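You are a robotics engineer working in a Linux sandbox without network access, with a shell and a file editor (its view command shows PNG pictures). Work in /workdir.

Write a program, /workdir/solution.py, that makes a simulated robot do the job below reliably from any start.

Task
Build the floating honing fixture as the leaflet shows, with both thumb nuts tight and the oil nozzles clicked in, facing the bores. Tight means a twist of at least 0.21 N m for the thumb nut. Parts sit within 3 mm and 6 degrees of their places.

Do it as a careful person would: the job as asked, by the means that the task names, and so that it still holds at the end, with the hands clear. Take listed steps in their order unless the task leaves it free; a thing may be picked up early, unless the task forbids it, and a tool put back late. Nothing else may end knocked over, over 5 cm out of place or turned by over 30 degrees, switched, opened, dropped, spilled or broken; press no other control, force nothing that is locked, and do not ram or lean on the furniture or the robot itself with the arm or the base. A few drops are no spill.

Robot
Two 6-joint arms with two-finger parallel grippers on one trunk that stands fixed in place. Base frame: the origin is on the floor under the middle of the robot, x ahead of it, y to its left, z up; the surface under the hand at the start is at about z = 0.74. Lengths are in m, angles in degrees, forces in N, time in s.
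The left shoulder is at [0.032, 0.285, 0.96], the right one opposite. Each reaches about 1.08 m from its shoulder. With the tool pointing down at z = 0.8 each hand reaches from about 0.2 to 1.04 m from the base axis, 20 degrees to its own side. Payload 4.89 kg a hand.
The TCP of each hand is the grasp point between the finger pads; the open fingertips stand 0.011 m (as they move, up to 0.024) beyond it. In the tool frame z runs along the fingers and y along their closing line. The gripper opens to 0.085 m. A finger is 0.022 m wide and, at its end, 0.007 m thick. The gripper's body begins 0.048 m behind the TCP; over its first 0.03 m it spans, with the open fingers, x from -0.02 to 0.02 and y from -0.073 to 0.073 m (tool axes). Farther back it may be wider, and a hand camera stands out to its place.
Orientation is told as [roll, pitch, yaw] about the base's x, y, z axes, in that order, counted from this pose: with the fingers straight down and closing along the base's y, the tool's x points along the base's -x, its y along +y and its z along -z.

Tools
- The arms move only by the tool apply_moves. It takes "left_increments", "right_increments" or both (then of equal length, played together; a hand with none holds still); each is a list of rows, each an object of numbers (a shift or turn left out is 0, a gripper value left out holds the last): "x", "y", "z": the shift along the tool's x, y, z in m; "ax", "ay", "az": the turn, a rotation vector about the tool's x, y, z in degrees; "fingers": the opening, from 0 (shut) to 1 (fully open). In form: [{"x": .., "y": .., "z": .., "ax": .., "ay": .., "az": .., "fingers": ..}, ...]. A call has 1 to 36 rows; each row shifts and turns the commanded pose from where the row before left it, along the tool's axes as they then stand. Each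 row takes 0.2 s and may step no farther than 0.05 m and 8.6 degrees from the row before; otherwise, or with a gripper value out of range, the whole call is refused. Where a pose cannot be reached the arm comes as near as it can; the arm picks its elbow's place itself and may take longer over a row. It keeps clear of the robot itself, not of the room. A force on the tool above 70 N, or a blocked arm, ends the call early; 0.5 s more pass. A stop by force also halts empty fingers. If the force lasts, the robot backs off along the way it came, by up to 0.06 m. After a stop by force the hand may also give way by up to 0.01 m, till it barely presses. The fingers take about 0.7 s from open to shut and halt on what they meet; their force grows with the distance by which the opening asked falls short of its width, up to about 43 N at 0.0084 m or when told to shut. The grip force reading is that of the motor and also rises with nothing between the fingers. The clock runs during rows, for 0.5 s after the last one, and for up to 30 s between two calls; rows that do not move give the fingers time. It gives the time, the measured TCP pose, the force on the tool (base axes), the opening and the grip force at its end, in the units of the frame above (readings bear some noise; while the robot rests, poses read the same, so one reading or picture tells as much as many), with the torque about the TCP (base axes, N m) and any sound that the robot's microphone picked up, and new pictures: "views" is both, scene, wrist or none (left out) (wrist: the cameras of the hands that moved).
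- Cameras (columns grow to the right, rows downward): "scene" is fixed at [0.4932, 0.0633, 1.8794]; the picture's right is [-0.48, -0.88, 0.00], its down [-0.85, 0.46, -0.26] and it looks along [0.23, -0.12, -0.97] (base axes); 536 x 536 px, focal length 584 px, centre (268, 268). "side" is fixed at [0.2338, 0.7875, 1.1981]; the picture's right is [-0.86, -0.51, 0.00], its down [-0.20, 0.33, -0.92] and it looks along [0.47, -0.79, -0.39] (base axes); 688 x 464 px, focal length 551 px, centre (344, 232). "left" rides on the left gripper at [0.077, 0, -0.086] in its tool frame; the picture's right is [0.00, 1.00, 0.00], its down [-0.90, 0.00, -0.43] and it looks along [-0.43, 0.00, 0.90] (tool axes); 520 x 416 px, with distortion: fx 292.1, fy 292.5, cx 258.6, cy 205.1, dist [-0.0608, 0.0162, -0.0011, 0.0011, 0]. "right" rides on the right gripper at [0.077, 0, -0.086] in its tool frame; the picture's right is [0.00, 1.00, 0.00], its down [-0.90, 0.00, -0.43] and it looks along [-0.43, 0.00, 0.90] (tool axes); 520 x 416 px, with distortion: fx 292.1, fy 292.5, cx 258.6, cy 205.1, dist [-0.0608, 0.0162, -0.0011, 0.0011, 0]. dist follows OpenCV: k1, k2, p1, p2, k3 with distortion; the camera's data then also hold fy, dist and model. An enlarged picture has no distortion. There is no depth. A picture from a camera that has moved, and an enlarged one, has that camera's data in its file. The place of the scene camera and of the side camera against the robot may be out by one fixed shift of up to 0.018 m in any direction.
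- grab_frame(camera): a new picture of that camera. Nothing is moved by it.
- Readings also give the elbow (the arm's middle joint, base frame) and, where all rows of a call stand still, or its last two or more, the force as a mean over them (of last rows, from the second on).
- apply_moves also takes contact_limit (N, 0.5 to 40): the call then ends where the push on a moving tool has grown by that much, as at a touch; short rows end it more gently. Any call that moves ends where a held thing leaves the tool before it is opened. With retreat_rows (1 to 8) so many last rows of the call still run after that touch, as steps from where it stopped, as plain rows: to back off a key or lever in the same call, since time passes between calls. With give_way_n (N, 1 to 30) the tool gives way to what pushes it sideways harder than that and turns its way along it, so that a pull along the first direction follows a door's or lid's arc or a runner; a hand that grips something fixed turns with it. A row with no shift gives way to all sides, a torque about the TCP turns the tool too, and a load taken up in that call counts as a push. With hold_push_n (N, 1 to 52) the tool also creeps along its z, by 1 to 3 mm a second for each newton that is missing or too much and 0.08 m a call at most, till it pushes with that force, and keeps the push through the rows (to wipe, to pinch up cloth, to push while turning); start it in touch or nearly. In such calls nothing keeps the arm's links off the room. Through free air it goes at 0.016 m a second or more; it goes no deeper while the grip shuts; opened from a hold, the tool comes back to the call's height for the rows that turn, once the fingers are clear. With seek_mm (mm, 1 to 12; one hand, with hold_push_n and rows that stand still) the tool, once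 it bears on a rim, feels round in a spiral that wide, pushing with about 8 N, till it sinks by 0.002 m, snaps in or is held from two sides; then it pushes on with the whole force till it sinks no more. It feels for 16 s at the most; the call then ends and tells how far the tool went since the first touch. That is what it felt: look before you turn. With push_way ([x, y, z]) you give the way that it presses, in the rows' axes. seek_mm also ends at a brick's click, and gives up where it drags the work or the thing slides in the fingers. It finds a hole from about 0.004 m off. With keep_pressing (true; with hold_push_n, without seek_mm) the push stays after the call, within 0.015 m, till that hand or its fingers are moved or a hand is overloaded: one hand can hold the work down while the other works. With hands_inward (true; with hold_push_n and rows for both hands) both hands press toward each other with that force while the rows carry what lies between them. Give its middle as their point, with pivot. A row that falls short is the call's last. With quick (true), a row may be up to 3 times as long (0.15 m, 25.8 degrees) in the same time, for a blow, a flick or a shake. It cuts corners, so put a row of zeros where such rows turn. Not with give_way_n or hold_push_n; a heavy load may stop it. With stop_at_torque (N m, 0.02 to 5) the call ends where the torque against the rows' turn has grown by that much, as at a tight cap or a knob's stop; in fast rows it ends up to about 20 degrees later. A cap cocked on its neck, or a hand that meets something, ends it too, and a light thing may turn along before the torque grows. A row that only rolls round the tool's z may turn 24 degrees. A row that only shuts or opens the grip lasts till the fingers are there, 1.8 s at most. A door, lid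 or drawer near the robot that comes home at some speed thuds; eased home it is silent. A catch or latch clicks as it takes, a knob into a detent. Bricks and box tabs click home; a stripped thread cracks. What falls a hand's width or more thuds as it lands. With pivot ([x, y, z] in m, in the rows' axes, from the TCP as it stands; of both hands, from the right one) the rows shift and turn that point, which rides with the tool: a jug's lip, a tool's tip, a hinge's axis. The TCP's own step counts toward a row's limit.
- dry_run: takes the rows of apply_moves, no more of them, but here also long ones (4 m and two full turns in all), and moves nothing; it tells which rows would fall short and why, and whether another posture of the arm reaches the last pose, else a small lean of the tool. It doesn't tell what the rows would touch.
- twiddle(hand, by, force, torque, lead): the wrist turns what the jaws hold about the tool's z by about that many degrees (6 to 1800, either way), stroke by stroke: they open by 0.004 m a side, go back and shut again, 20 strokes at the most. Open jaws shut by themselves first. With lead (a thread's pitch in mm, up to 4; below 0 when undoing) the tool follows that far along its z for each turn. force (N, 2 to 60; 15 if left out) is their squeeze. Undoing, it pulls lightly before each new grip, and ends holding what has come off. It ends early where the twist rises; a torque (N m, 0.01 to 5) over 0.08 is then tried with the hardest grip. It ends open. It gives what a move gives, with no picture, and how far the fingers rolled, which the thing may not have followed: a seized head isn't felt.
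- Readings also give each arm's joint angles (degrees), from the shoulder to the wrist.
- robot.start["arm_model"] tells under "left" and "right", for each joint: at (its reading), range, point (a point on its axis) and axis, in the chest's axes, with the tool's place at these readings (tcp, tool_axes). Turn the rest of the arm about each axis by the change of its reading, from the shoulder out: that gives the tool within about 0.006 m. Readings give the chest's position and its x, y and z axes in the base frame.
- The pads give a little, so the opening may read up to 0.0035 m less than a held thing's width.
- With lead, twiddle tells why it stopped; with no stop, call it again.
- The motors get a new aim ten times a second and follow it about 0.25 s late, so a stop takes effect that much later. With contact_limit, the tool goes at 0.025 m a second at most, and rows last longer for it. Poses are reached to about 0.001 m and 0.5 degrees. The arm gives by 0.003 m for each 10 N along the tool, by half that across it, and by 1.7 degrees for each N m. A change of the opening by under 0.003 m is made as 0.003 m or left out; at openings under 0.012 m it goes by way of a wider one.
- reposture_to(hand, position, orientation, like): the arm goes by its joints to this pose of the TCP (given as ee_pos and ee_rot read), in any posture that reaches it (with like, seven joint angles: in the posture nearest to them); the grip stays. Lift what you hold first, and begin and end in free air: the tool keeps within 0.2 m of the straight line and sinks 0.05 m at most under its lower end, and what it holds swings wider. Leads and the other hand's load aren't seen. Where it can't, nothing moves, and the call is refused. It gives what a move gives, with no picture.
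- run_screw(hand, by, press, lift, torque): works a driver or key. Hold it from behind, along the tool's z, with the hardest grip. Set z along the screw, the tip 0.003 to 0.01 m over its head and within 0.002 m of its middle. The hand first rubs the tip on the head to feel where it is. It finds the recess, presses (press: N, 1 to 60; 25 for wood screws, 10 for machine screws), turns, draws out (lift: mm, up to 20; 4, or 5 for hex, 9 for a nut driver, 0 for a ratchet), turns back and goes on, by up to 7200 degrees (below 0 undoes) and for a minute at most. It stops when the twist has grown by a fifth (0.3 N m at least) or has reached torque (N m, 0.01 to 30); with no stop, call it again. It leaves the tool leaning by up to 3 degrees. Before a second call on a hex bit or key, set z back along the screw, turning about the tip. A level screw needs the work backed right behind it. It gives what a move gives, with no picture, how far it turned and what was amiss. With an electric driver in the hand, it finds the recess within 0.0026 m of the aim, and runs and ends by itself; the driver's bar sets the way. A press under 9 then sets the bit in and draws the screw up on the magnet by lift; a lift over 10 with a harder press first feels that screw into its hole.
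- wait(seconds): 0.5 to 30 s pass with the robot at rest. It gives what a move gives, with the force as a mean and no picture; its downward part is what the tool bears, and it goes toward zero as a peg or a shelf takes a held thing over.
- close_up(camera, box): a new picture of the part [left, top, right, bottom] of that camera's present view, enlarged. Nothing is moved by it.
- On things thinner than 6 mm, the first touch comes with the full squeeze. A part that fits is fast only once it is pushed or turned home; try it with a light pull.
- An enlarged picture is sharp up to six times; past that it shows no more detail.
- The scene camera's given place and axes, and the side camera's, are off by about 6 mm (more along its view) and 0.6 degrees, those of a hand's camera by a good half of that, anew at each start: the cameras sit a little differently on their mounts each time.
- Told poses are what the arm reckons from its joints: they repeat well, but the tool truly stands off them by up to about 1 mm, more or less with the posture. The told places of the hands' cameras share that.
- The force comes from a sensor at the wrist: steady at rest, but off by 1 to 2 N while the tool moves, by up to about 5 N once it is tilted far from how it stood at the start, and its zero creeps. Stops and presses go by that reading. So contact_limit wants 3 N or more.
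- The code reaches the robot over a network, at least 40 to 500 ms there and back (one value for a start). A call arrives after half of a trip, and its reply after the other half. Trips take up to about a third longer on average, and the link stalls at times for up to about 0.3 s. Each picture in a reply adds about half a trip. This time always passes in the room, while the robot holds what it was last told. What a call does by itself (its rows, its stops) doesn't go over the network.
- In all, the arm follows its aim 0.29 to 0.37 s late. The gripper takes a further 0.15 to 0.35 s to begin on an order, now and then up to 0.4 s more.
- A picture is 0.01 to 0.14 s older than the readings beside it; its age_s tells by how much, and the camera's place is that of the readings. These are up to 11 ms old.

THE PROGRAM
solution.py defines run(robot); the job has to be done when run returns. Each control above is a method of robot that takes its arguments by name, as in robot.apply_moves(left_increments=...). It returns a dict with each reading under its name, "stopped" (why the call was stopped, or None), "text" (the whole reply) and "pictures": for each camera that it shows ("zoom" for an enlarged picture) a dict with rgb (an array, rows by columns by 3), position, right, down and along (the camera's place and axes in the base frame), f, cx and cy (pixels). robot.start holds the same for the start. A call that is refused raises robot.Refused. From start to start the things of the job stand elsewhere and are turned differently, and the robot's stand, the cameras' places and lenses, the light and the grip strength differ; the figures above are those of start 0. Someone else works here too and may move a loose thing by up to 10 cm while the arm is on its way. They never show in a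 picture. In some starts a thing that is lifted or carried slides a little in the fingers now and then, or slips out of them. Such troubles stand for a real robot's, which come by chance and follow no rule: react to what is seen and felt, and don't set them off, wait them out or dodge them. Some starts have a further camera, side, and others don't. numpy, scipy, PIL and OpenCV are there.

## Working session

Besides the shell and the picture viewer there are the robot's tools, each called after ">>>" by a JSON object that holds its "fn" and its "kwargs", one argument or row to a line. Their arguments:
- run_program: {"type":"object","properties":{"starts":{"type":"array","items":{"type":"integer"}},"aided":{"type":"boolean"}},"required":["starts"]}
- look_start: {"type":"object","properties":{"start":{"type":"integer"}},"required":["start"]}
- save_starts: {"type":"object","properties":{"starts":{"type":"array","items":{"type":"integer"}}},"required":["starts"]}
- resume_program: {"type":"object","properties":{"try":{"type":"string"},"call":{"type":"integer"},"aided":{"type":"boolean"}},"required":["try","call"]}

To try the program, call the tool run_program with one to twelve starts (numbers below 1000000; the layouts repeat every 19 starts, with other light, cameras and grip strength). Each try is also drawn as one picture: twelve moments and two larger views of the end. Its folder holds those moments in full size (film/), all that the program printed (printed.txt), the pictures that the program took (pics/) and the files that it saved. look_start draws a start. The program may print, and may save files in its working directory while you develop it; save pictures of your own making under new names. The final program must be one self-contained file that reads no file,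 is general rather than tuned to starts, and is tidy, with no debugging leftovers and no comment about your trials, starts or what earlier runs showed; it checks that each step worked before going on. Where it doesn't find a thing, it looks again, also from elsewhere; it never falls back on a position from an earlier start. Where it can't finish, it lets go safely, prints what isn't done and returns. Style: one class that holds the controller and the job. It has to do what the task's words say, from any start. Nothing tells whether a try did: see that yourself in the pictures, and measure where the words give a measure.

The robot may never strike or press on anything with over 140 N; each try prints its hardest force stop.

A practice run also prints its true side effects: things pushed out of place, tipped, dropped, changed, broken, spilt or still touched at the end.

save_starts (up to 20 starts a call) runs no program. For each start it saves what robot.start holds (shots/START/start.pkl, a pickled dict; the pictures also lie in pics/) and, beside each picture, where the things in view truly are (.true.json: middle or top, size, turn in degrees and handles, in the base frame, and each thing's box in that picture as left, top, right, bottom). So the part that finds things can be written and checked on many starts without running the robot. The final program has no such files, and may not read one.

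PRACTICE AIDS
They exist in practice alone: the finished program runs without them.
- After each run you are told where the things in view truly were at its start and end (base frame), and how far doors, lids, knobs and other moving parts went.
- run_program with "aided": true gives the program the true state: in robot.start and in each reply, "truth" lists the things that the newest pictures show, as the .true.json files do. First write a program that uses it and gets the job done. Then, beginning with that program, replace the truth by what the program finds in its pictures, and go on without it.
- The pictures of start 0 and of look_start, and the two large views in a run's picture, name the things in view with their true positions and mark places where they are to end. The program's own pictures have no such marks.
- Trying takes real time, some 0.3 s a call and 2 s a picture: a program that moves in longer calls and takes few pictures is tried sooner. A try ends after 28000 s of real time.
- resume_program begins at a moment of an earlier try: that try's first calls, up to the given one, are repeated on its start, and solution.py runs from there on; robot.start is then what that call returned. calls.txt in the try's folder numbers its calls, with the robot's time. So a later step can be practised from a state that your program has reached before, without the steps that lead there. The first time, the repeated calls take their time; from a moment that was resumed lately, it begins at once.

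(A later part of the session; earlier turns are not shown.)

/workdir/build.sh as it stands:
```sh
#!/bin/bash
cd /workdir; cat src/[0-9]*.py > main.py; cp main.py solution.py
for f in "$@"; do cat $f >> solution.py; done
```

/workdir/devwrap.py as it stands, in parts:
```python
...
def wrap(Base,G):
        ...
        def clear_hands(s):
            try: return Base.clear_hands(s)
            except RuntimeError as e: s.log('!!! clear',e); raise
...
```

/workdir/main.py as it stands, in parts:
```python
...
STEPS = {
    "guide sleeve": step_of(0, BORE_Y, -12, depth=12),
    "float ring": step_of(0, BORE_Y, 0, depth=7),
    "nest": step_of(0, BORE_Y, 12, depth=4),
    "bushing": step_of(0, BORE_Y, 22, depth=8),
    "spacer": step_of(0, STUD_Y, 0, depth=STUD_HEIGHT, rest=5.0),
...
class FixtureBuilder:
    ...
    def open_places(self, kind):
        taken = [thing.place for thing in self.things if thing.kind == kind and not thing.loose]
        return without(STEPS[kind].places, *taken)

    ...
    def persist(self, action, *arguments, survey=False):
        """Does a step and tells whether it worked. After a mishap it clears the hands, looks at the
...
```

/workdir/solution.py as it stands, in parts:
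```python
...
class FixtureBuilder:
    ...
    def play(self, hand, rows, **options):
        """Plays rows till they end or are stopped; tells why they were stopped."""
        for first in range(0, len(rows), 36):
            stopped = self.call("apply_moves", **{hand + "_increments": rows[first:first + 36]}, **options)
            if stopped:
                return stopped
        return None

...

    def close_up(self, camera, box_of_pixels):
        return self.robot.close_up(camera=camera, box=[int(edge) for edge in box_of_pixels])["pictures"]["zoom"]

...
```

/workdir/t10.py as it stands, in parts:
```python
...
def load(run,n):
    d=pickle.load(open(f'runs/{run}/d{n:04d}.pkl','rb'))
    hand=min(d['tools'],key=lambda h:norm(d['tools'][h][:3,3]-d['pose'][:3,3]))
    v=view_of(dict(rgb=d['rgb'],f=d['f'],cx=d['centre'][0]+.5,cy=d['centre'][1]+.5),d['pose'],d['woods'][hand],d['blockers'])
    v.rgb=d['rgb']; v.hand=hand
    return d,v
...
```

>>> {"fn": "resume_program", "kwargs": {
  "try": "032_start224",
  "call": 576,
  "aided": true
}}

```text
start 224: the program ran to its end; ended at 1785 s after 191 calls; force stops 0; side effects: none; picture: runs/036_start224/film.png
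truly, at the start (base frame, m): bronze guide sleeve middle [0.747, 0.165, 0.749], turned 6.0 degrees; brass float ring middle [0.916, -0.009, 0.748], turned 147.0 degrees; black nest middle [0.665, 0.038, 0.749], turned 106.0 degrees; raw bushing middle [0.857, -0.167, 0.75], turned 100.0 degrees; spacer sleeve middle [0.712, -0.304, 0.761], turned 167.0 degrees; bronze guide sleeve middle [0.753, 0.478, 0.749], turned -60.0 degrees; brass float ring middle [0.808, 0.288, 0.748], turned -18.0 degrees; black nest middle [0.697, 0.35, 0.749], turned -173.0 degrees; raw bushing middle [0.758, -0.218, 0.75], turned 80.0 degrees; spacer sleeve middle [0.779, -0.287, 0.761], turned 47.0 degrees; blue clamp bridge middle [0.783, 0.407, 0.752], turned -102.0 degrees; thumb nut middle [0.684, -0.044, 0.75], turned -79.0 degrees; oil nozzle middle [0.738, 0.011, 0.754], turned 164.0 degrees; thumb nut middle [0.707, -0.114, 0.75], turned 179.0 degrees; oil nozzle middle [0.848, -0.432, 0.745], turned 84.0 degrees
truly, at the end (base frame, m): bronze guide sleeve middle [0.81, 0.037, 0.757], turned -53.0 degrees; brass float ring middle [0.81, -0.036, 0.768], turned 90.0 degrees; black nest middle [0.81, 0.037, 0.781], turned -180.0 degrees; raw bushing middle [0.81, 0.037, 0.792], turned 99.0 degrees; spacer sleeve middle [0.81, 0.092, 0.781], turned 78.0 degrees; bronze guide sleeve middle [0.81, -0.037, 0.757], turned -49.0 degrees; brass float ring middle [0.81, 0.037, 0.768], turned -90.0 degrees; black nest middle [0.81, -0.037, 0.781], turned 180.0 degrees; raw bushing middle [0.811, -0.037, 0.792], turned 82.0 degrees; blue clamp bridge middle [0.81, 0.001, 0.809], turned -90.0 degrees; thumb nut middle [0.81, 0.092, 0.825], turned 125.0 degrees; oil nozzle middle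 [0.849, -0.037, 0.796], turned -90.0 degrees; thumb nut middle [0.81, -0.092, 0.825], turned 169.0 degrees; oil nozzle middle [0.85, 0.037, 0.796], turned -90.0 degrees
left twiddles [128, (0.0, 129), (0.0, 128), (0.0, 127), (0.0, 126)]
left -3 2:-0.29:126 5:-0.39:128 8:-0.24:130 12:-0.40:133 14:-0.20:136 18:0.00:139 21:-0.16:142 24:-0.06:145 27:0.06:148 30:-0.01:151 33:-0.01:154 36:-0.01:157 39:-0.01:160 42:-0.02:163
left 3 39:0.04:160 36:0.05:157 33:0.05:154 30:0.05:151 27:0.01:148 24:0.14:146 21:0.04:143 18:0.08:141 15:0.13:138 13:0.42:136 10:0.50:134 7:0.50:132 4:0.42:130 1:0.32:128 -2:0.58:127 -6:0.41:127 -8:0.37:127 -12:0.38:126 -14:0.17:126 -17:0.41:126 -20:0.58:126 -23:0.52:125 -26:0.48:125 -30:0.42:125
right twiddles [172, (6.0, 170), (0.0, 170), (0.0, 170), (0.0, 170)]
right -3 2:-0.31:170 5:-0.53:171 8:-0.37:174 11:-0.13:176 14:-0.34:179 18:-0.21:-178 21:0.02:-175 24:-0.14:-172 27:-0.08:-168 30:-0.02:-165 33:-0.03:-162 36:-0.03:-159 39:-0.04:-156 42:-0.03:-153
right 3 39:0.02:-156 36:0.03:-159 33:0.02:-162 30:0.02:-165 27:0.03:-168 24:0.05:-171 21:-0.03:-173 18:0.27:-176 15:0.10:-178 12:0.18:180 10:0.37:177 7:0.35:176 4:0.41:174 1:0.27:172 -2:0.51:171 -5:0.61:170 -8:0.51:170 -12:0.42:170 -14:0.39:169 -18:0.24:169 -21:0.29:169 -23:0.36:169 -26:0.49:169 -29:0.37:169
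```

```bash
cd /workdir; ./build.sh; cmp solution.py final_v1.py && md5sum solution.py; grep -h "closed" runs/032_start*/log.txt runs/026_start*/log.txt | awk '{print $NF}' | sort -n | awk '$1>20{a[n++]=$1}END{print a[0],a[int(n/10)],a[int(n/2)],a[n-1]}'; python3 -c "print([(s,s%19) for s in (238,239,240,241,242,243,244,5003,48211,130977,604418,999001)])"
```

```text
f9d863f8bcc2fa86792576e951fca2a2  solution.py
27.9 36.8 45.1 63.3
[(238, 10), (239, 11), (240, 12), (241, 13), (242, 14), (243, 15), (244, 16), (5003, 6), (48211, 8), (130977, 10), (604418, 9), (999001, 0)]
```

>>> {"fn": "run_program", "kwargs": {
  "starts": [238,239,240,241,242,243,244,5003,48211,130977,604418,999001]
}}

```text
start 238: the program ran to its end; ended at 1766 s after 690 calls; force stops 0; side effects: none; picture: runs/037_start238/film.png
truly, at the start (base frame, m): bronze guide sleeve middle [0.98, -0.007, 0.749], turned -123.0 degrees; brass float ring middle [0.62, 0.19, 0.748], turned -31.0 degrees; black nest middle [0.788, 0.326, 0.749], turned -59.0 degrees; raw bushing middle [0.752, -0.235, 0.75], turned 38.0 degrees; spacer sleeve middle [0.824, -0.158, 0.761], turned 70.0 degrees; bronze guide sleeve middle [0.694, -0.094, 0.749], turned 4.0 degrees; brass float ring middle [0.896, 0.327, 0.748], turned 66.0 degrees; black nest middle [0.961, 0.425, 0.749], turned -40.0 degrees; raw bushing middle [1.065, -0.303, 0.75], turned -132.0 degrees; spacer sleeve middle [0.762, -0.135, 0.761], turned -166.0 degrees; blue clamp bridge middle [0.638, 0.171, 0.759], turned -28.0 degrees; thumb nut middle [0.892, -0.417, 0.75], turned -92.0 degrees; oil nozzle middle [0.729, -0.008, 0.745], turned -9.0 degrees; thumb nut middle [0.93, -0.36, 0.75], turned 5.0 degrees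; oil nozzle middle [0.883, -0.27, 0.745], turned 44.0 degrees
truly, at the end (base frame, m): bronze guide sleeve middle [0.81, 0.037, 0.757], turned -168.0 degrees; brass float ring middle [0.81, -0.037, 0.768], turned -90.0 degrees; black nest middle [0.81, 0.037, 0.781], turned 0.0 degrees; raw bushing middle [0.81, -0.037, 0.792], turned 37.0 degrees; spacer sleeve middle [0.81, 0.092, 0.781], turned 26.0 degrees; bronze guide sleeve middle [0.81, -0.037, 0.757], turned 49.0 degrees; brass float ring middle [0.81, 0.037, 0.768], turned 90.0 degrees; black nest middle [0.81, -0.037, 0.781], turned 0.0 degrees; raw bushing middle [0.811, 0.037, 0.792], turned -72.0 degrees; spacer sleeve middle [0.81, -0.092, 0.781], turned -136.0 degrees; blue clamp bridge middle [0.809, 0.0, 0.809], turned -90.0 degrees; thumb nut middle [0.81, -0.092, 0.825], turned -99.0 degrees; oil nozzle middle [0.849, -0.037, 0.797], turned -89.0 degrees; thumb nut middle [0.81, 0.092, 0.825], turned -4.0 degrees; oil nozzle middle [0.849, 0.037, 0.796], turned -90.0 degrees
Mishap: the guide sleeve cannot be put in as it is held.
Mishap: the bridge has slipped out of the left hand.
Mishap: the left hand did not get through: stopped in row 1 (left hand): the held thing left the tool; the commanded pose is now the measured one.
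Mishap: the nest has slipped out of the left hand.
Mishap: the bushing has slipped out of the right hand.
Mishap: the bridge has slipped out of the left hand.
The fixture is built.

start 239: the program ran to its end; ended at 1233 s after 486 calls; force stops 0; side effects: none; picture: runs/037_start239/film.png
truly, at the start (base frame, m): bronze guide sleeve middle [0.842, 0.305, 0.749], turned -71.0 degrees; brass float ring middle [0.815, 0.227, 0.748], turned 8.0 degrees; black nest middle [0.714, 0.38, 0.749], turned 94.0 degrees; raw bushing middle [0.69, -0.042, 0.75], turned -124.0 degrees; spacer sleeve middle [0.74, -0.36, 0.761], turned 50.0 degrees; bronze guide sleeve middle [0.908, 0.121, 0.749], turned -2.0 degrees; brass float ring middle [0.62, 0.115, 0.748], turned 180.0 degrees; black nest middle [0.87, 0.44, 0.749], turned 144.0 degrees; raw bushing middle [0.631, -0.367, 0.75], turned 65.0 degrees; spacer sleeve middle [1.007, -0.153, 0.761], turned -177.0 degrees; blue clamp bridge middle [0.654, 0.135, 0.756], turned -8.0 degrees; thumb nut middle [0.995, -0.089, 0.75], turned -148.0 degrees; oil nozzle middle [0.799, -0.241, 0.745], turned -43.0 degrees; thumb nut middle [0.887, -0.466, 0.75], turned 46.0 degrees; oil nozzle middle [0.911, -0.103, 0.745], turned -4.0 degrees
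truly, at the end (base frame, m): bronze guide sleeve middle [0.81, 0.037, 0.757], turned -131.0 degrees; brass float ring middle [0.81, 0.037, 0.768], turned 90.0 degrees; black nest middle [0.81, 0.037, 0.781], turned -180.0 degrees; raw bushing middle [0.811, -0.037, 0.792], turned -124.0 degrees; spacer sleeve middle [0.81, -0.092, 0.781], turned 95.0 degrees; bronze guide sleeve middle [0.81, -0.037, 0.757], turned -47.0 degrees; brass float ring middle [0.81, -0.037, 0.768], turned 90.0 degrees; black nest middle [0.81, -0.037, 0.781], turned -180.0 degrees; raw bushing middle [0.81, 0.037, 0.792], turned 65.0 degrees; spacer sleeve middle [0.81, 0.092, 0.781], turned -145.0 degrees; blue clamp bridge middle [0.81, 0.001, 0.809], turned 90.0 degrees; thumb nut middle [0.81, 0.092, 0.825], turned -117.0 degrees; oil nozzle middle [0.849, 0.037, 0.796], turned -90.0 degrees; thumb nut middle [0.81, -0.092, 0.825], turned 45.0 degrees; oil nozzle middle [0.849, -0.037, 0.796], turned -90.0 degrees
Mishap: the nest has slipped out of the left hand.
The fixture is built.

start 240: the program ran to its end; ended at 1314 s after 455 calls; force stops 1, the hardest at 70 N; side effects: none; picture: runs/037_start240/film.png
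truly, at the start (base frame, m): bronze guide sleeve middle [0.802, 0.421, 0.749], turned 131.0 degrees; brass float ring middle [0.733, 0.115, 0.748], turned 130.0 degrees; black nest middle [0.641, 0.098, 0.749], turned 45.0 degrees; raw bushing middle [0.908, -0.074, 0.75], turned 76.0 degrees; spacer sleeve middle [0.74, -0.202, 0.761], turned 73.0 degrees; bronze guide sleeve middle [0.822, 0.29, 0.749], turned -135.0 degrees; brass float ring middle [0.922, 0.047, 0.748], turned 122.0 degrees; black nest middle [0.697, 0.377, 0.749], turned 155.0 degrees; raw bushing middle [0.627, -0.047, 0.75], turned 108.0 degrees; spacer sleeve middle [0.884, -0.295, 0.761], turned -91.0 degrees; blue clamp bridge middle [0.987, 0.426, 0.756], turned -156.0 degrees; thumb nut middle [1.055, -0.237, 0.75], turned 96.0 degrees; oil nozzle middle [0.722, 0.044, 0.745], turned 172.0 degrees; thumb nut middle [0.734, -0.088, 0.75], turned -136.0 degrees; oil nozzle middle [0.989, -0.042, 0.745], turned 121.0 degrees
truly, at the end (base frame, m): bronze guide sleeve middle [0.81, 0.013, 0.757], turned 176.0 degrees; brass float ring middle [0.81, 0.087, 0.768], turned 90.0 degrees; black nest middle [0.81, 0.087, 0.781], turned 0.0 degrees; raw bushing middle [0.81, 0.013, 0.792], turned 75.0 degrees; spacer sleeve middle [0.81, -0.042, 0.781], turned 118.0 degrees; bronze guide sleeve middle [0.81, 0.087, 0.757], turned 165.0 degrees; brass float ring middle [0.81, 0.013, 0.768], turned 90.0 degrees; black nest middle [0.81, 0.013, 0.781], turned -180.0 degrees; raw bushing middle [0.81, 0.087, 0.792], turned 108.0 degrees; spacer sleeve middle [0.81, 0.141, 0.781], turned -106.0 degrees; blue clamp bridge middle [0.81, 0.051, 0.809], turned -90.0 degrees; thumb nut middle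 [0.81, -0.042, 0.825], turned 140.0 degrees; oil nozzle middle [0.85, 0.087, 0.796], turned -90.0 degrees; thumb nut middle [0.81, 0.142, 0.825], turned -145.0 degrees; oil nozzle middle [0.848, 0.013, 0.796], turned -90.0 degrees
The fixture is built.

start 241: the program ran to its end; ended at 1200 s after 469 calls; force stops 0; side effects: none; picture: runs/037_start241/film.png
truly, at the start (base frame, m): bronze guide sleeve middle [0.724, -0.105, 0.749], turned 29.0 degrees; brass float ring middle [0.934, 0.004, 0.748], turned -65.0 degrees; black nest middle [0.626, 0.283, 0.749], turned 72.0 degrees; raw bushing middle [0.712, -0.403, 0.75], turned -54.0 degrees; spacer sleeve middle [0.845, -0.53, 0.761], turned 102.0 degrees; bronze guide sleeve middle [0.97, -0.116, 0.749], turned 154.0 degrees; brass float ring middle [0.826, 0.406, 0.748], turned 146.0 degrees; black nest middle [0.766, 0.096, 0.749], turned 55.0 degrees; raw bushing middle [0.869, -0.47, 0.75], turned 31.0 degrees; spacer sleeve middle [0.89, -0.211, 0.761], turned -146.0 degrees; blue clamp bridge middle [0.967, 0.124, 0.762], turned -90.0 degrees; thumb nut middle [0.786, -0.546, 0.75], turned 70.0 degrees; oil nozzle middle [0.632, -0.209, 0.745], turned -104.0 degrees; thumb nut middle [0.81, -0.336, 0.75], turned 116.0 degrees; oil nozzle middle [0.949, -0.232, 0.745], turned 14.0 degrees
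truly, at the end (base frame, m): bronze guide sleeve middle [0.81, -0.137, 0.757], turned 74.0 degrees; brass float ring middle [0.81, -0.137, 0.768], turned -90.0 degrees; black nest middle [0.81, -0.063, 0.781], turned 0.0 degrees; raw bushing middle [0.81, -0.063, 0.792], turned -53.0 degrees; spacer sleeve middle [0.811, -0.192, 0.781], turned 72.0 degrees; bronze guide sleeve middle [0.81, -0.063, 0.757], turned -161.0 degrees; brass float ring middle [0.81, -0.063, 0.768], turned 90.0 degrees; black nest middle [0.81, -0.137, 0.781], turned 0.0 degrees; raw bushing middle [0.81, -0.137, 0.792], turned 31.0 degrees; spacer sleeve middle [0.81, -0.008, 0.781], turned -146.0 degrees; blue clamp bridge middle [0.81, -0.1, 0.809], turned -90.0 degrees; thumb nut middle [0.81, -0.008, 0.825], turned 62.0 degrees; oil nozzle middle [0.849, -0.137, 0.797], turned -91.0 degrees; thumb nut middle [0.81, -0.192, 0.825], turned 110.0 degrees; oil nozzle middle [0.849, -0.063, 0.796], turned -91.0 degrees
Mishap: the left hand has missed the float ring.
Mishap: the spacer is not where it was seen.
The fixture is built.

start 242: the program ran to its end; ended at 1337 s after 521 calls; force stops 1, the hardest at 70 N; side effects: none; picture: runs/037_start242/film.png
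truly, at the start (base frame, m): bronze guide sleeve middle [0.687, 0.477, 0.749], turned -61.0 degrees; brass float ring middle [0.662, 0.331, 0.748], turned 34.0 degrees; black nest middle [0.691, 0.124, 0.749], turned 81.0 degrees; raw bushing middle [0.981, 0.035, 0.75], turned -166.0 degrees; spacer sleeve middle [0.876, -0.222, 0.761], turned -153.0 degrees; bronze guide sleeve middle [0.907, 0.058, 0.749], turned -68.0 degrees; brass float ring middle [0.922, 0.13, 0.748], turned 169.0 degrees; black nest middle [1.015, 0.225, 0.749], turned 177.0 degrees; raw bushing middle [0.715, 0.008, 0.75], turned 66.0 degrees; spacer sleeve middle [0.82, -0.164, 0.761], turned -159.0 degrees; blue clamp bridge middle [0.914, 0.411, 0.746], turned -13.0 degrees; thumb nut middle [0.986, -0.11, 0.75], turned -121.0 degrees; oil nozzle middle [0.711, -0.087, 0.745], turned 156.0 degrees; thumb nut middle [0.697, -0.249, 0.75], turned 152.0 degrees; oil nozzle middle [0.947, -0.447, 0.745], turned -100.0 degrees
truly, at the end (base frame, m): bronze guide sleeve middle [0.81, 0.037, 0.757], turned -15.0 degrees; brass float ring middle [0.81, 0.036, 0.768], turned -90.0 degrees; black nest middle [0.81, 0.037, 0.781], turned -180.0 degrees; raw bushing middle [0.809, -0.037, 0.792], turned 161.0 degrees; spacer sleeve middle [0.81, 0.093, 0.781], turned -166.0 degrees; bronze guide sleeve middle [0.81, -0.037, 0.757], turned -98.0 degrees; brass float ring middle [0.81, -0.037, 0.768], turned 90.0 degrees; black nest middle [0.809, -0.037, 0.781], turned -180.0 degrees; raw bushing middle [0.81, 0.037, 0.792], turned 66.0 degrees; spacer sleeve middle [0.81, -0.091, 0.781], turned -129.0 degrees; blue clamp bridge middle [0.81, 0.001, 0.809], turned -90.0 degrees; thumb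 nut middle [0.81, 0.092, 0.825], turned -130.0 degrees; oil nozzle middle [0.848, 0.037, 0.796], turned -90.0 degrees; thumb nut middle [0.81, -0.092, 0.825], turned 144.0 degrees; oil nozzle middle [0.849, -0.038, 0.796], turned -89.0 degrees
Mishap: the nest has slipped out of the left hand.
Mishap: the bushing is not where it was seen.
Mishap: the nozzle has slipped out of the right hand.
The fixture is built.

start 243: the program ran to its end; ended at 544 s after 301 calls; force stops 0; side effects: none; picture: runs/037_start243/film.png
truly, at the start (base frame, m): bronze guide sleeve middle [0.747, 0.165, 0.749], turned 6.0 degrees; brass float ring middle [0.916, -0.009, 0.748], turned 147.0 degrees; black nest middle [0.665, 0.038, 0.749], turned 106.0 degrees; raw bushing middle [0.857, -0.167, 0.75], turned 100.0 degrees; spacer sleeve middle [0.712, -0.304, 0.761], turned 167.0 degrees; bronze guide sleeve middle [0.753, 0.478, 0.749], turned -60.0 degrees; brass float ring middle [0.808, 0.288, 0.748], turned -18.0 degrees; black nest middle [0.697, 0.35, 0.749], turned -173.0 degrees; raw bushing middle [0.758, -0.218, 0.75], turned 80.0 degrees; spacer sleeve middle [0.779, -0.287, 0.761], turned 47.0 degrees; blue clamp bridge middle [0.783, 0.407, 0.752], turned -102.0 degrees; thumb nut middle [0.684, -0.044, 0.75], turned -79.0 degrees; oil nozzle middle [0.738, 0.011, 0.754], turned 164.0 degrees; thumb nut middle [0.707, -0.114, 0.75], turned 179.0 degrees; oil nozzle middle [0.848, -0.432, 0.745], turned 84.0 degrees
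truly, at the end (base frame, m): bronze guide sleeve middle [0.809, 0.037, 0.764], turned -53.0 degrees; brass float ring middle [0.916, -0.009, 0.748], turned 147.0 degrees; black nest middle [0.665, 0.038, 0.749], turned 106.0 degrees; raw bushing middle [0.857, -0.167, 0.75], turned 100.0 degrees; spacer sleeve middle [0.712, -0.304, 0.761], turned 167.0 degrees; bronze guide sleeve middle [0.753, 0.478, 0.749], turned -60.0 degrees; brass float ring middle [0.808, 0.288, 0.748], turned -18.0 degrees; black nest middle [0.697, 0.35, 0.749], turned -173.0 degrees; raw bushing middle [0.758, -0.218, 0.75], turned 80.0 degrees; spacer sleeve middle [0.779, -0.287, 0.761], turned 47.0 degrees; blue clamp bridge middle [0.531, 0.219, 0.746], turned -133.0 degrees; thumb nut middle [0.684, -0.044, 0.75], turned -79.0 degrees; oil nozzle middle [0.603, 0.13, 0.745], turned 131.0 degrees; thumb nut middle [0.707, -0.114, 0.75], turned 179.0 degrees; oil nozzle middle [0.848, -0.432, 0.745], turned 84.0 degrees
Mishap: the guide sleeve has slipped out of the left hand.
Mishap: the guide sleeve has slipped out of the left hand.
Mishap: the left hand has missed the guide sleeve.
Mishap: the left hand has missed the guide sleeve.
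Mishap: the left hand has missed the guide sleeve.
Mishap: the left hand has missed the guide sleeve.
Mishap: the left hand has missed the guide sleeve.
Mishap: the left hand has missed the guide sleeve.
Mishap: the left hand has missed the guide sleeve.
Mishap: the left hand has missed the guide sleeve.
Not fitted: 2 x guide sleeve, 2 x float ring, 2 x nest, 2 x bushing, 2 x spacer, 1 x bridge, 2 x thumb nut, 2 x nozzle

start 244: the program ran to its end; ended at 1499 s after 565 calls; force stops 0; side effects: none; picture: runs/037_start244/film.png
truly, at the start (base frame, m): bronze guide sleeve middle [0.575, 0.322, 0.749], turned -151.0 degrees; brass float ring middle [0.901, 0.427, 0.748], turned 16.0 degrees; black nest middle [0.604, 0.234, 0.749], turned -89.0 degrees; raw bushing middle [0.824, -0.314, 0.75], turned -82.0 degrees; spacer sleeve middle [0.889, -0.45, 0.761], turned 93.0 degrees; bronze guide sleeve middle [0.688, 0.071, 0.749], turned 18.0 degrees; brass float ring middle [0.796, 0.211, 0.748], turned 114.0 degrees; black nest middle [1.012, 0.385, 0.749], turned -120.0 degrees; raw bushing middle [0.754, -0.185, 0.75], turned -102.0 degrees; spacer sleeve middle [0.996, -0.363, 0.761], turned 42.0 degrees; blue clamp bridge middle [0.9, 0.196, 0.746], turned 102.0 degrees; thumb nut middle [0.715, -0.367, 0.75], turned -48.0 degrees; oil nozzle middle [0.939, -0.098, 0.745], turned 16.0 degrees; thumb nut middle [0.856, -0.154, 0.75], turned -53.0 degrees; oil nozzle middle [0.983, -0.306, 0.745], turned 128.0 degrees
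truly, at the end (base frame, m): bronze guide sleeve middle [0.81, 0.037, 0.757], turned 152.0 degrees; brass float ring middle [0.81, -0.038, 0.768], turned -90.0 degrees; black nest middle [0.81, 0.037, 0.781], turned 0.0 degrees; raw bushing middle [0.811, -0.037, 0.792], turned -82.0 degrees; spacer sleeve middle [0.811, -0.092, 0.781], turned 63.0 degrees; bronze guide sleeve middle [0.81, -0.037, 0.757], turned 48.0 degrees; brass float ring middle [0.81, 0.037, 0.768], turned 90.0 degrees; black nest middle [0.81, -0.037, 0.781], turned 180.0 degrees; raw bushing middle [0.81, 0.038, 0.792], turned -102.0 degrees; spacer sleeve middle [0.81, 0.092, 0.781], turned 89.0 degrees; blue clamp bridge middle [0.81, 0.0, 0.809], turned 90.0 degrees; thumb nut middle [0.81, 0.092, 0.825], turned 15.0 degrees; oil nozzle middle [0.849, -0.037, 0.796], turned -90.0 degrees; thumb nut middle [0.81, -0.092, 0.825], turned -62.0 degrees; oil nozzle middle [0.848, 0.037, 0.796], turned -91.0 degrees
Mishap: the left hand has missed the guide sleeve.
Mishap: the float ring has slipped out of the left hand.
Mishap: the thumb nut has slipped out of the right hand.
The fixture is built.

start 5003: the program ran to its end; ended at 1438 s after 510 calls; force stops 0; side effects: none; picture: runs/037_start5003/film.png
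truly, at the start (base frame, m): bronze guide sleeve middle [0.765, -0.047, 0.749], turned 53.0 degrees; brass float ring middle [0.691, 0.13, 0.748], turned 177.0 degrees; black nest middle [0.861, 0.37, 0.749], turned 169.0 degrees; raw bushing middle [0.649, -0.259, 0.75], turned -36.0 degrees; spacer sleeve middle [0.971, 0.097, 0.761], turned 105.0 degrees; bronze guide sleeve middle [0.967, -0.062, 0.749], turned -167.0 degrees; brass float ring middle [0.826, 0.251, 0.748], turned -112.0 degrees; black nest middle [0.883, 0.479, 0.749], turned 17.0 degrees; raw bushing middle [0.746, -0.259, 0.75], turned 115.0 degrees; spacer sleeve middle [0.96, -0.426, 0.761], turned 59.0 degrees; blue clamp bridge middle [0.778, 0.212, 0.762], turned -148.0 degrees; thumb nut middle [0.852, -0.253, 0.75], turned -126.0 degrees; oil nozzle middle [0.929, -0.139, 0.745], turned 79.0 degrees; thumb nut middle [0.672, -0.125, 0.75], turned 117.0 degrees; oil nozzle middle [0.862, -0.354, 0.745], turned 0.0 degrees
truly, at the end (base frame, m): bronze guide sleeve middle [0.86, 0.087, 0.757], turned 23.0 degrees; brass float ring middle [0.86, 0.087, 0.768], turned -90.0 degrees; black nest middle [0.86, 0.087, 0.781], turned 180.0 degrees; raw bushing middle [0.86, 0.087, 0.792], turned -36.0 degrees; spacer sleeve middle [0.86, 0.142, 0.781], turned 76.0 degrees; bronze guide sleeve middle [0.86, 0.013, 0.757], turned 148.0 degrees; brass float ring middle [0.86, 0.014, 0.768], turned -90.0 degrees; black nest middle [0.86, 0.014, 0.781], turned 0.0 degrees; raw bushing middle [0.86, 0.014, 0.792], turned 40.0 degrees; spacer sleeve middle [0.86, -0.041, 0.781], turned 29.0 degrees; blue clamp bridge middle [0.859, 0.051, 0.809], turned -90.0 degrees; thumb nut middle [0.86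, -0.042, 0.825], turned -121.0 degrees; oil nozzle middle [0.899, 0.013, 0.796], turned -90.0 degrees; thumb nut middle [0.86, 0.142, 0.825], turned 121.0 degrees; oil nozzle middle [0.899, 0.087, 0.796], turned -90.0 degrees
Mishap: the fingers met something beside the bridge.
Mishap: the nozzle has slipped out of the right hand.
Mishap: the right hand did not get through: stopped in row 1 (right hand): the held thing left the tool; the commanded pose is now the measured one.
The fixture is built.

start 48211: the program ran to its end; ended at 2131 s after 697 calls; force stops 0; side effects: none; picture: runs/037_start48211/film.png
truly, at the start (base frame, m): bronze guide sleeve middle [0.738, -0.131, 0.749], turned 171.0 degrees; brass float ring middle [0.73, 0.158, 0.748], turned 97.0 degrees; black nest middle [0.686, 0.02, 0.749], turned -107.0 degrees; raw bushing middle [0.918, 0.05, 0.75], turned -170.0 degrees; spacer sleeve middle [0.858, -0.156, 0.761], turned 25.0 degrees; bronze guide sleeve middle [0.927, 0.126, 0.749], turned 126.0 degrees; brass float ring middle [0.784, 0.458, 0.748], turned -29.0 degrees; black nest middle [0.94, 0.421, 0.749], turned -120.0 degrees; raw bushing middle [1.035, -0.302, 0.75], turned 144.0 degrees; spacer sleeve middle [0.728, -0.457, 0.761], turned -141.0 degrees; blue clamp bridge middle [0.756, 0.275, 0.746], turned 28.0 degrees; thumb nut middle [0.759, -0.348, 0.75], turned -157.0 degrees; oil nozzle middle [0.625, -0.158, 0.745], turned 36.0 degrees; thumb nut middle [0.757, -0.266, 0.75], turned 91.0 degrees; oil nozzle middle [0.852, -0.321, 0.745], turned 106.0 degrees
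truly, at the end (base frame, m): bronze guide sleeve middle [0.81, -0.037, 0.757], turned -144.0 degrees; brass float ring middle [0.81, 0.036, 0.768], turned 90.0 degrees; black nest middle [0.81, -0.037, 0.781], turned -180.0 degrees; raw bushing middle [0.81, 0.037, 0.792], turned -170.0 degrees; spacer sleeve middle [0.809, 0.092, 0.781], turned -15.0 degrees; bronze guide sleeve middle [0.81, 0.037, 0.757], turned 111.0 degrees; brass float ring middle [0.81, -0.037, 0.768], turned -90.0 degrees; black nest middle [0.81, 0.037, 0.781], turned 0.0 degrees; raw bushing middle [0.81, -0.037, 0.792], turned 142.0 degrees; spacer sleeve middle [0.81, -0.092, 0.781], turned -171.0 degrees; blue clamp bridge middle [0.81, 0.0, 0.809], turned 90.0 degrees; thumb nut middle [0.81, 0.092, 0.825], turned -169.0 degrees; oil nozzle middle [0.849, -0.037, 0.796], turned -90.0 degrees; thumb nut middle [0.81, -0.092, 0.825], turned 85.0 degrees; oil nozzle middle [0.849, 0.037, 0.796], turned -91.0 degrees
Mishap: the bushing has slipped out of the right hand.
Mishap: the spacer has slipped out of the right hand.
Mishap: the spacer is not where it was seen.
Mishap: the spacer is not where it was seen.
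Mishap: the spacer has slipped out of the left hand.
Mishap: the fingers met something beside the bridge.
The fixture is built.

start 130977: the program ran to its end; ended at 1482 s after 601 calls; force stops 0; side effects: none; picture: runs/037_start130977/film.png
truly, at the start (base frame, m): bronze guide sleeve middle [0.98, -0.007, 0.749], turned -123.0 degrees; brass float ring middle [0.62, 0.19, 0.748], turned -31.0 degrees; black nest middle [0.788, 0.326, 0.749], turned -59.0 degrees; raw bushing middle [0.752, -0.235, 0.75], turned 38.0 degrees; spacer sleeve middle [0.824, -0.158, 0.761], turned 70.0 degrees; bronze guide sleeve middle [0.694, -0.094, 0.749], turned 4.0 degrees; brass float ring middle [0.896, 0.327, 0.748], turned 66.0 degrees; black nest middle [0.961, 0.425, 0.749], turned -40.0 degrees; raw bushing middle [1.065, -0.303, 0.75], turned -132.0 degrees; spacer sleeve middle [0.762, -0.135, 0.761], turned -166.0 degrees; blue clamp bridge middle [0.638, 0.171, 0.759], turned -28.0 degrees; thumb nut middle [0.892, -0.417, 0.75], turned -92.0 degrees; oil nozzle middle [0.729, -0.008, 0.745], turned -9.0 degrees; thumb nut middle [0.93, -0.36, 0.75], turned 5.0 degrees; oil nozzle middle [0.883, -0.27, 0.745], turned 44.0 degrees
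truly, at the end (base frame, m): bronze guide sleeve middle [0.81, -0.037, 0.757], turned -9.0 degrees; brass float ring middle [0.81, -0.037, 0.768], turned -90.0 degrees; black nest middle [0.81, 0.036, 0.781], turned 0.0 degrees; raw bushing middle [0.81, -0.037, 0.792], turned 38.0 degrees; spacer sleeve middle [0.811, 0.092, 0.781], turned 55.0 degrees; bronze guide sleeve middle [0.81, 0.037, 0.757], turned -25.0 degrees; brass float ring middle [0.81, 0.037, 0.768], turned 90.0 degrees; black nest middle [0.81, -0.037, 0.781], turned 0.0 degrees; raw bushing middle [0.81, 0.037, 0.792], turned -71.0 degrees; spacer sleeve middle [0.811, -0.092, 0.781], turned -135.0 degrees; blue clamp bridge middle [0.81, 0.001, 0.809], turned -90.0 degrees; thumb nut middle [0.81, -0.092, 0.825], turned 151.0 degrees; oil nozzle middle [0.849, -0.037, 0.796], turned -89.0 degrees; thumb nut middle [0.81, 0.092, 0.825], turned -1.0 degrees; oil nozzle middle [0.849, 0.037, 0.796], turned -90.0 degrees
Mishap: the left hand has missed the guide sleeve.
Mishap: the guide sleeve has slipped out of the right hand.
Mishap: the nozzle has slipped out of the right hand.
The fixture is built.

start 604418: the program ran to its end; ended at 1254 s after 461 calls; force stops 0; side effects: none; picture: runs/037_start604418/film.png
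truly, at the start (base frame, m): bronze guide sleeve middle [0.569, 0.149, 0.749], turned 25.0 degrees; brass float ring middle [0.69, 0.472, 0.748], turned 103.0 degrees; black nest middle [0.713, 0.383, 0.749], turned 104.0 degrees; raw bushing middle [0.678, 0.026, 0.75], turned -49.0 degrees; spacer sleeve middle [0.709, -0.445, 0.761], turned 60.0 degrees; bronze guide sleeve middle [0.942, -0.096, 0.749], turned 161.0 degrees; brass float ring middle [0.951, 0.083, 0.748], turned -49.0 degrees; black nest middle [0.864, 0.286, 0.749], turned 131.0 degrees; raw bushing middle [0.657, -0.179, 0.75], turned 159.0 degrees; spacer sleeve middle [0.613, -0.288, 0.761], turned 42.0 degrees; blue clamp bridge middle [0.812, 0.274, 0.746], turned 114.0 degrees; thumb nut middle [0.905, -0.348, 0.75], turned 86.0 degrees; oil nozzle middle [0.879, -0.22, 0.745], turned 148.0 degrees; thumb nut middle [0.797, -0.197, 0.75], turned -99.0 degrees; oil nozzle middle [1.024, -0.259, 0.745], turned 48.0 degrees
truly, at the end (base frame, m): bronze guide sleeve middle [0.81, 0.038, 0.757], turned -20.0 degrees; brass float ring middle [0.81, 0.037, 0.768], turned 90.0 degrees; black nest middle [0.81, 0.037, 0.781], turned 180.0 degrees; raw bushing middle [0.81, 0.038, 0.792], turned -49.0 degrees; spacer sleeve middle [0.81, -0.092, 0.781], turned 30.0 degrees; bronze guide sleeve middle [0.81, -0.037, 0.757], turned -169.0 degrees; brass float ring middle [0.81, -0.036, 0.768], turned -90.0 degrees; black nest middle [0.81, -0.036, 0.781], turned -180.0 degrees; raw bushing middle [0.81, -0.036, 0.792], turned 159.0 degrees; spacer sleeve middle [0.81, 0.092, 0.781], turned 41.0 degrees; blue clamp bridge middle [0.81, 0.0, 0.809], turned 90.0 degrees; thumb nut middle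 [0.81, 0.092, 0.825], turned 73.0 degrees; oil nozzle middle [0.849, 0.037, 0.796], turned -90.0 degrees; thumb nut middle [0.81, -0.092, 0.825], turned -176.0 degrees; oil nozzle middle [0.849, -0.037, 0.796], turned -89.0 degrees
The fixture is built.

start 999001: the program ran to its end; ended at 1247 s after 478 calls; force stops 0; side effects: none; picture: runs/037_start999001/film.png
truly, at the start (base frame, m): bronze guide sleeve middle [0.854, 0.096, 0.749], turned -132.0 degrees; brass float ring middle [0.663, 0.122, 0.748], turned -61.0 degrees; black nest middle [0.627, 0.392, 0.749], turned -46.0 degrees; raw bushing middle [0.69, -0.112, 0.75], turned 105.0 degrees; spacer sleeve middle [0.624, -0.235, 0.761], turned 49.0 degrees; bronze guide sleeve middle [1.057, 0.23, 0.749], turned 77.0 degrees; brass float ring middle [0.868, 0.218, 0.748], turned -90.0 degrees; black nest middle [0.949, -0.029, 0.749], turned -132.0 degrees; raw bushing middle [0.913, -0.116, 0.75], turned -87.0 degrees; spacer sleeve middle [0.659, -0.417, 0.761], turned -121.0 degrees; blue clamp bridge middle [0.894, 0.303, 0.756], turned 176.0 degrees; thumb nut middle [0.845, -0.211, 0.75], turned -140.0 degrees; oil nozzle middle [0.704, -0.305, 0.745], turned 70.0 degrees; thumb nut middle [0.879, -0.36, 0.75], turned 1.0 degrees; oil nozzle middle [0.958, -0.201, 0.745], turned 71.0 degrees
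truly, at the end (base frame, m): bronze guide sleeve middle [0.81, -0.012, 0.757], turned -131.0 degrees; brass float ring middle [0.81, -0.086, 0.768], turned -90.0 degrees; black nest middle [0.81, -0.013, 0.781], turned 0.0 degrees; raw bushing middle [0.81, -0.086, 0.792], turned 105.0 degrees; spacer sleeve middle [0.81, 0.042, 0.781], turned 49.0 degrees; bronze guide sleeve middle [0.81, -0.086, 0.757], turned 48.0 degrees; brass float ring middle [0.81, -0.013, 0.768], turned -90.0 degrees; black nest middle [0.81, -0.086, 0.781], turned -180.0 degrees; raw bushing middle [0.81, -0.013, 0.792], turned -59.0 degrees; spacer sleeve middle [0.81, -0.142, 0.781], turned -152.0 degrees; blue clamp bridge middle [0.81, -0.05, 0.809], turned 90.0 degrees; thumb nut middle [0.81, 0.042, 0.825], turned -134.0 degrees; oil nozzle middle [0.85, -0.013, 0.796], turned -90.0 degrees; thumb nut middle [0.81, -0.142, 0.825], turned -6.0 degrees; oil nozzle middle [0.849, -0.086, 0.796], turned -91.0 degrees
Mishap: the right hand has missed the bushing.
The fixture is built.
```

```bash
cd /workdir; md5sum solution.py final_v1.py; awk '{print $1,$2,$4}' runs/037_start243/calls.txt | sed -n 95,175p | tr '\n' ';' | sed 's/apply_moves/m/g; s/close_up/CU/g'; echo; ls runs/037_start243/pics | grep -v json | wc -l; ls runs/037_start243/pics | grep -v json | tail -14 | tr '\n' ' '
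```

```text
f9d863f8bcc2fa86792576e951fca2a2  solution.py
f9d863f8bcc2fa86792576e951fca2a2  final_v1.py
95 186.4 m;96 188.5 m;97 194.1 m;98 196.0 m;99 196.2 CU;100 196.5 CU;101 196.7 CU;102 196.9 CU;103 197.2 CU;104 197.5 CU;105 197.7 CU;106 197.9 CU;107 198.1 CU;108 209.0 m;109 209.9 m;110 210.9 m;111 211.1 CU;112 213.7 m;113 214.9 m;114 217.4 m;115 219.2 m;116 220.7 m;117 222.9 m;118 228.4 m;119 229.9 m;120 230.1 CU;121 230.3 CU;122 230.6 CU;123 230.8 CU;124 231.1 CU;125 231.3 CU;126 231.5 CU;127 231.7 CU;128 232.0 CU;129 241.3 m;130 241.5 CU;131 244.0 m;132 245.2 m;133 247.7 m;134 249.3 m;135 250.8 m;136 253.0 m;137 258.5 m;138 260.1 m;139 260.2 CU;140 260.5 CU;141 260.7 CU;142 260.9 CU;143 261.1 CU;144 261.4 CU;145 261.6 CU;146 261.8 CU;147 262.1 CU;148 272.7 m;149 272.8 CU;150 275.4 m;151 276.5 m;152 279.1 m;153 280.8 m;154 282.4 m;155 284.6 m;156 290.1 m;157 291.6 m;158 291.8 CU;159 292.0 CU;160 292.3 CU;161 292.6 CU;162 292.8 CU;163 293.1 CU;164 293.3 CU;165 293.6 CU;166 293.8 CU;167 304.8 m;168 305.0 CU;169 307.6 m;170 308.8 m;171 311.3 m;172 313.1 m;173 314.6 m;174 316.8 m;175 322.3 m;
134
306_zoom.png 307_zoom.png 308_zoom.png 312_zoom.png 322_zoom.png 323_zoom.png 324_zoom.png 325_zoom.png 326_zoom.png 327_zoom.png 328_zoom.png 329_zoom.png 330_zoom.png 333_zoom.png 
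```

View /workdir/runs/037_start243/film.png

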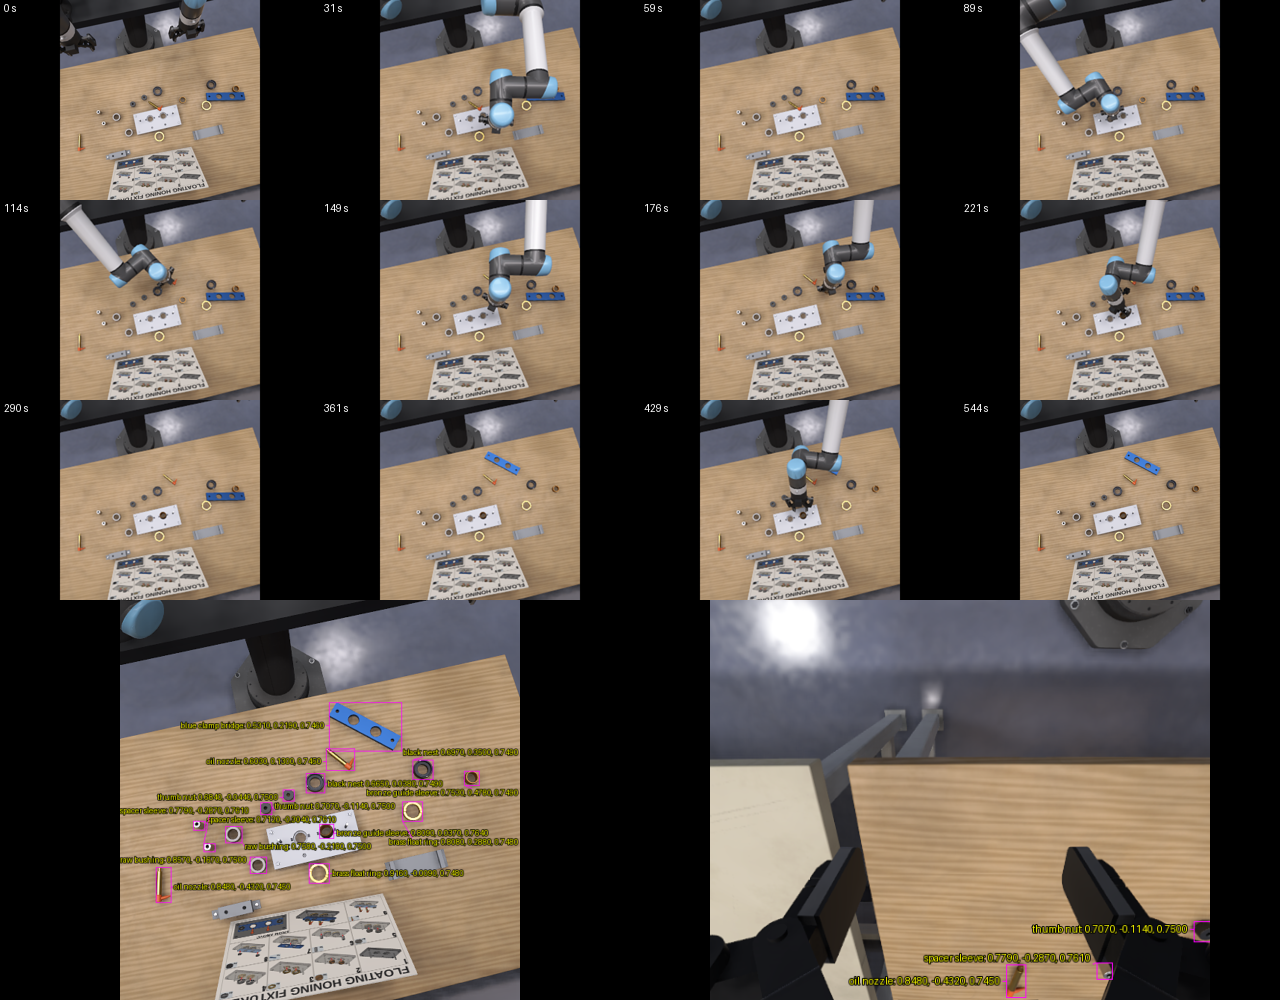

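```bash
cd /workdir; python3 - <<'EOF'
import json,glob,cv2,numpy as np
fs=[]
for j in sorted(glob.glob('runs/037_start243/pics/*zoom.json')):
    d=json.load(open(j)); p=d['position']
    if p[2]<1.3 and int(j.split('/')[-1][:3])>85: fs.append((j,p))
print([(f.split('/')[-1][:3],np.round(p,2).tolist()) for f,p in fs])
ims=[]
for j,p in fs[:12]:
    im=cv2.resize(cv2.imread(j.replace('.json','.png')),(350,280)); cv2.putText(im,j.split('/')[-1][:3],(4,16),0,.6,(0,0,255),2); ims.append(im)
while len(ims)%4: ims.append(0*ims[0])
cv2.imwrite('v/f243.png',np.vstack([np.hstack(ims[i:i+4]) for i in range(0,len(ims),4)]))
EOF
```

```text
[('106', [0.62, 0.21, 0.93]), ('115', [0.77, 0.1, 0.9]), ('116', [0.77, 0.1, 0.9]), ('136', [0.71, 0.07, 0.92]), ('157', [0.69, 0.05, 0.92]), ('178', [0.71, 0.08, 0.93]), ('198', [0.7, 0.05, 0.92]), ('219', [0.74, 0.34, 0.91]), ('245', [0.75, 0.06, 1.04]), ('247', [0.72, 0.08, 1.05]), ('249', [0.71, 0.33, 1.05]), ('252', [0.56, 0.46, 1.05]), ('254', [0.46, 0.18, 1.05]), ('258', [0.72, -0.08, 1.05]), ('261', [0.71, -0.33, 1.05]), ('263', [0.56, -0.46, 1.05]), ('265', [0.45, -0.18, 1.05]), ('269', [0.68, 0.05, 0.9]), ('291', [0.7, 0.05, 0.92]), ('312', [0.7, 0.05, 0.92]), ('333', [0.7, 0.05, 0.92])]
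```

View /workdir/v/f243.png

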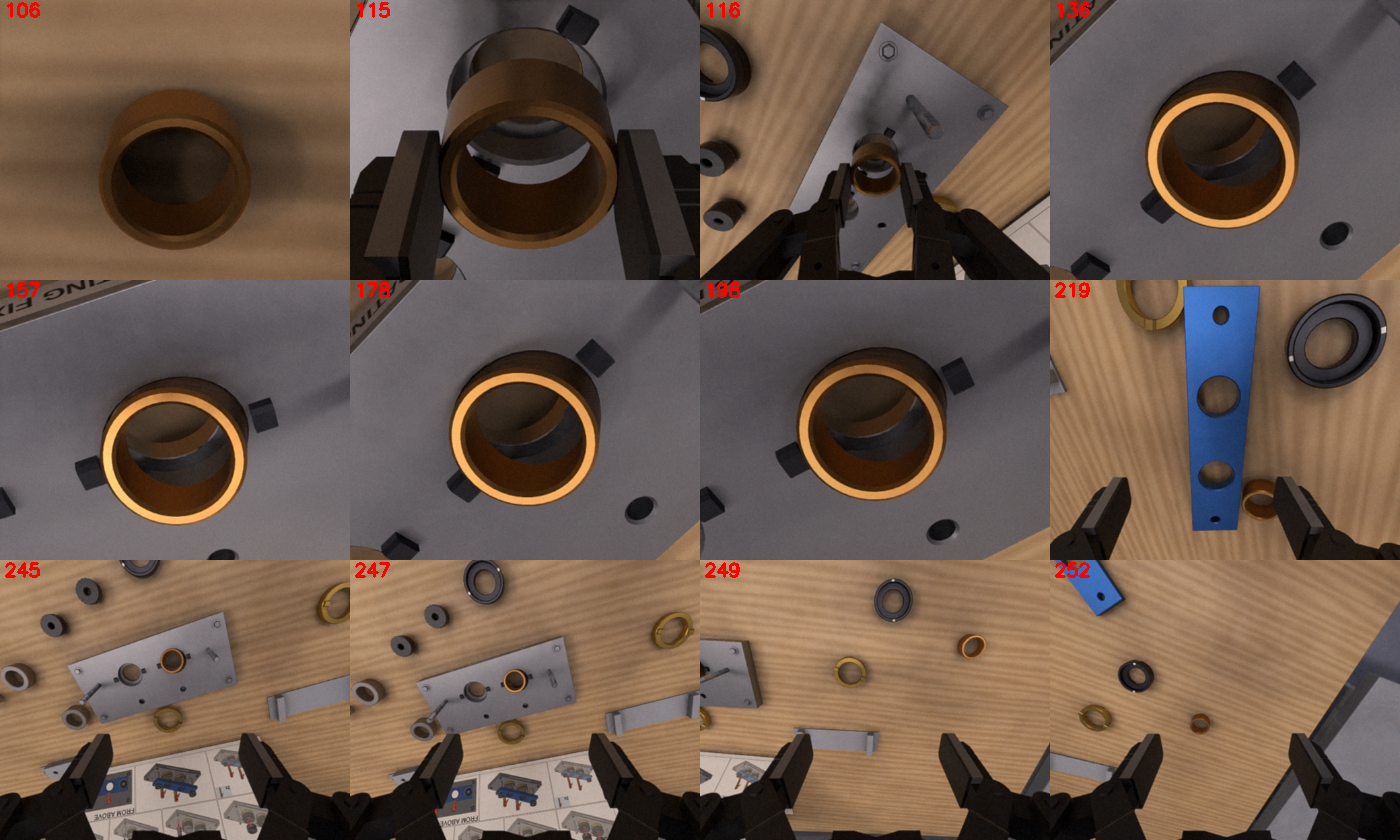

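>>> {"fn": "save_starts", "kwargs": {
  "starts": [243]
}}

```text
shots/243: start.pkl, pics/000_scene.true.json, pics/000_right.true.json, pics/000_left.true.json, pics/000_side.true.json
```

```bash
cd /workdir; cat > tail_re.py <<'EOF'

import sys,time,pickle,os,traceback; sys.path.insert(0,'/workdir')
from devwrap import wrap
def run(robot):
    global TRIES
    Dev=wrap(FixtureBuilder,globals())
    start,TRIES,kinds=open('/workdir/re.txt').read().split('\n')[0].split(',');TRIES=int(TRIES)
    job=Dev(Record(start=pickle.load(open(f'/workdir/shots/{start}/start.pkl','rb'))))
    job.robot=robot; job.readings.update(robot.start)
    if 'truth' in robot.start: print([t for t in robot.grab_frame(camera='scene')['truth'] if 'guide' in t['name']])
    job.persist(job.get_bearings)
    for kind in list(STEPS)[:int(kinds)]:
        while job.open_places(kind):
            if not job.persist(job.fit_part,kind,survey=True): return
    job.clear_hands(); print('done')
EOF
echo "243,2,1" > re.txt; ./build.sh tail_re.py
```

```text
(no output)
```

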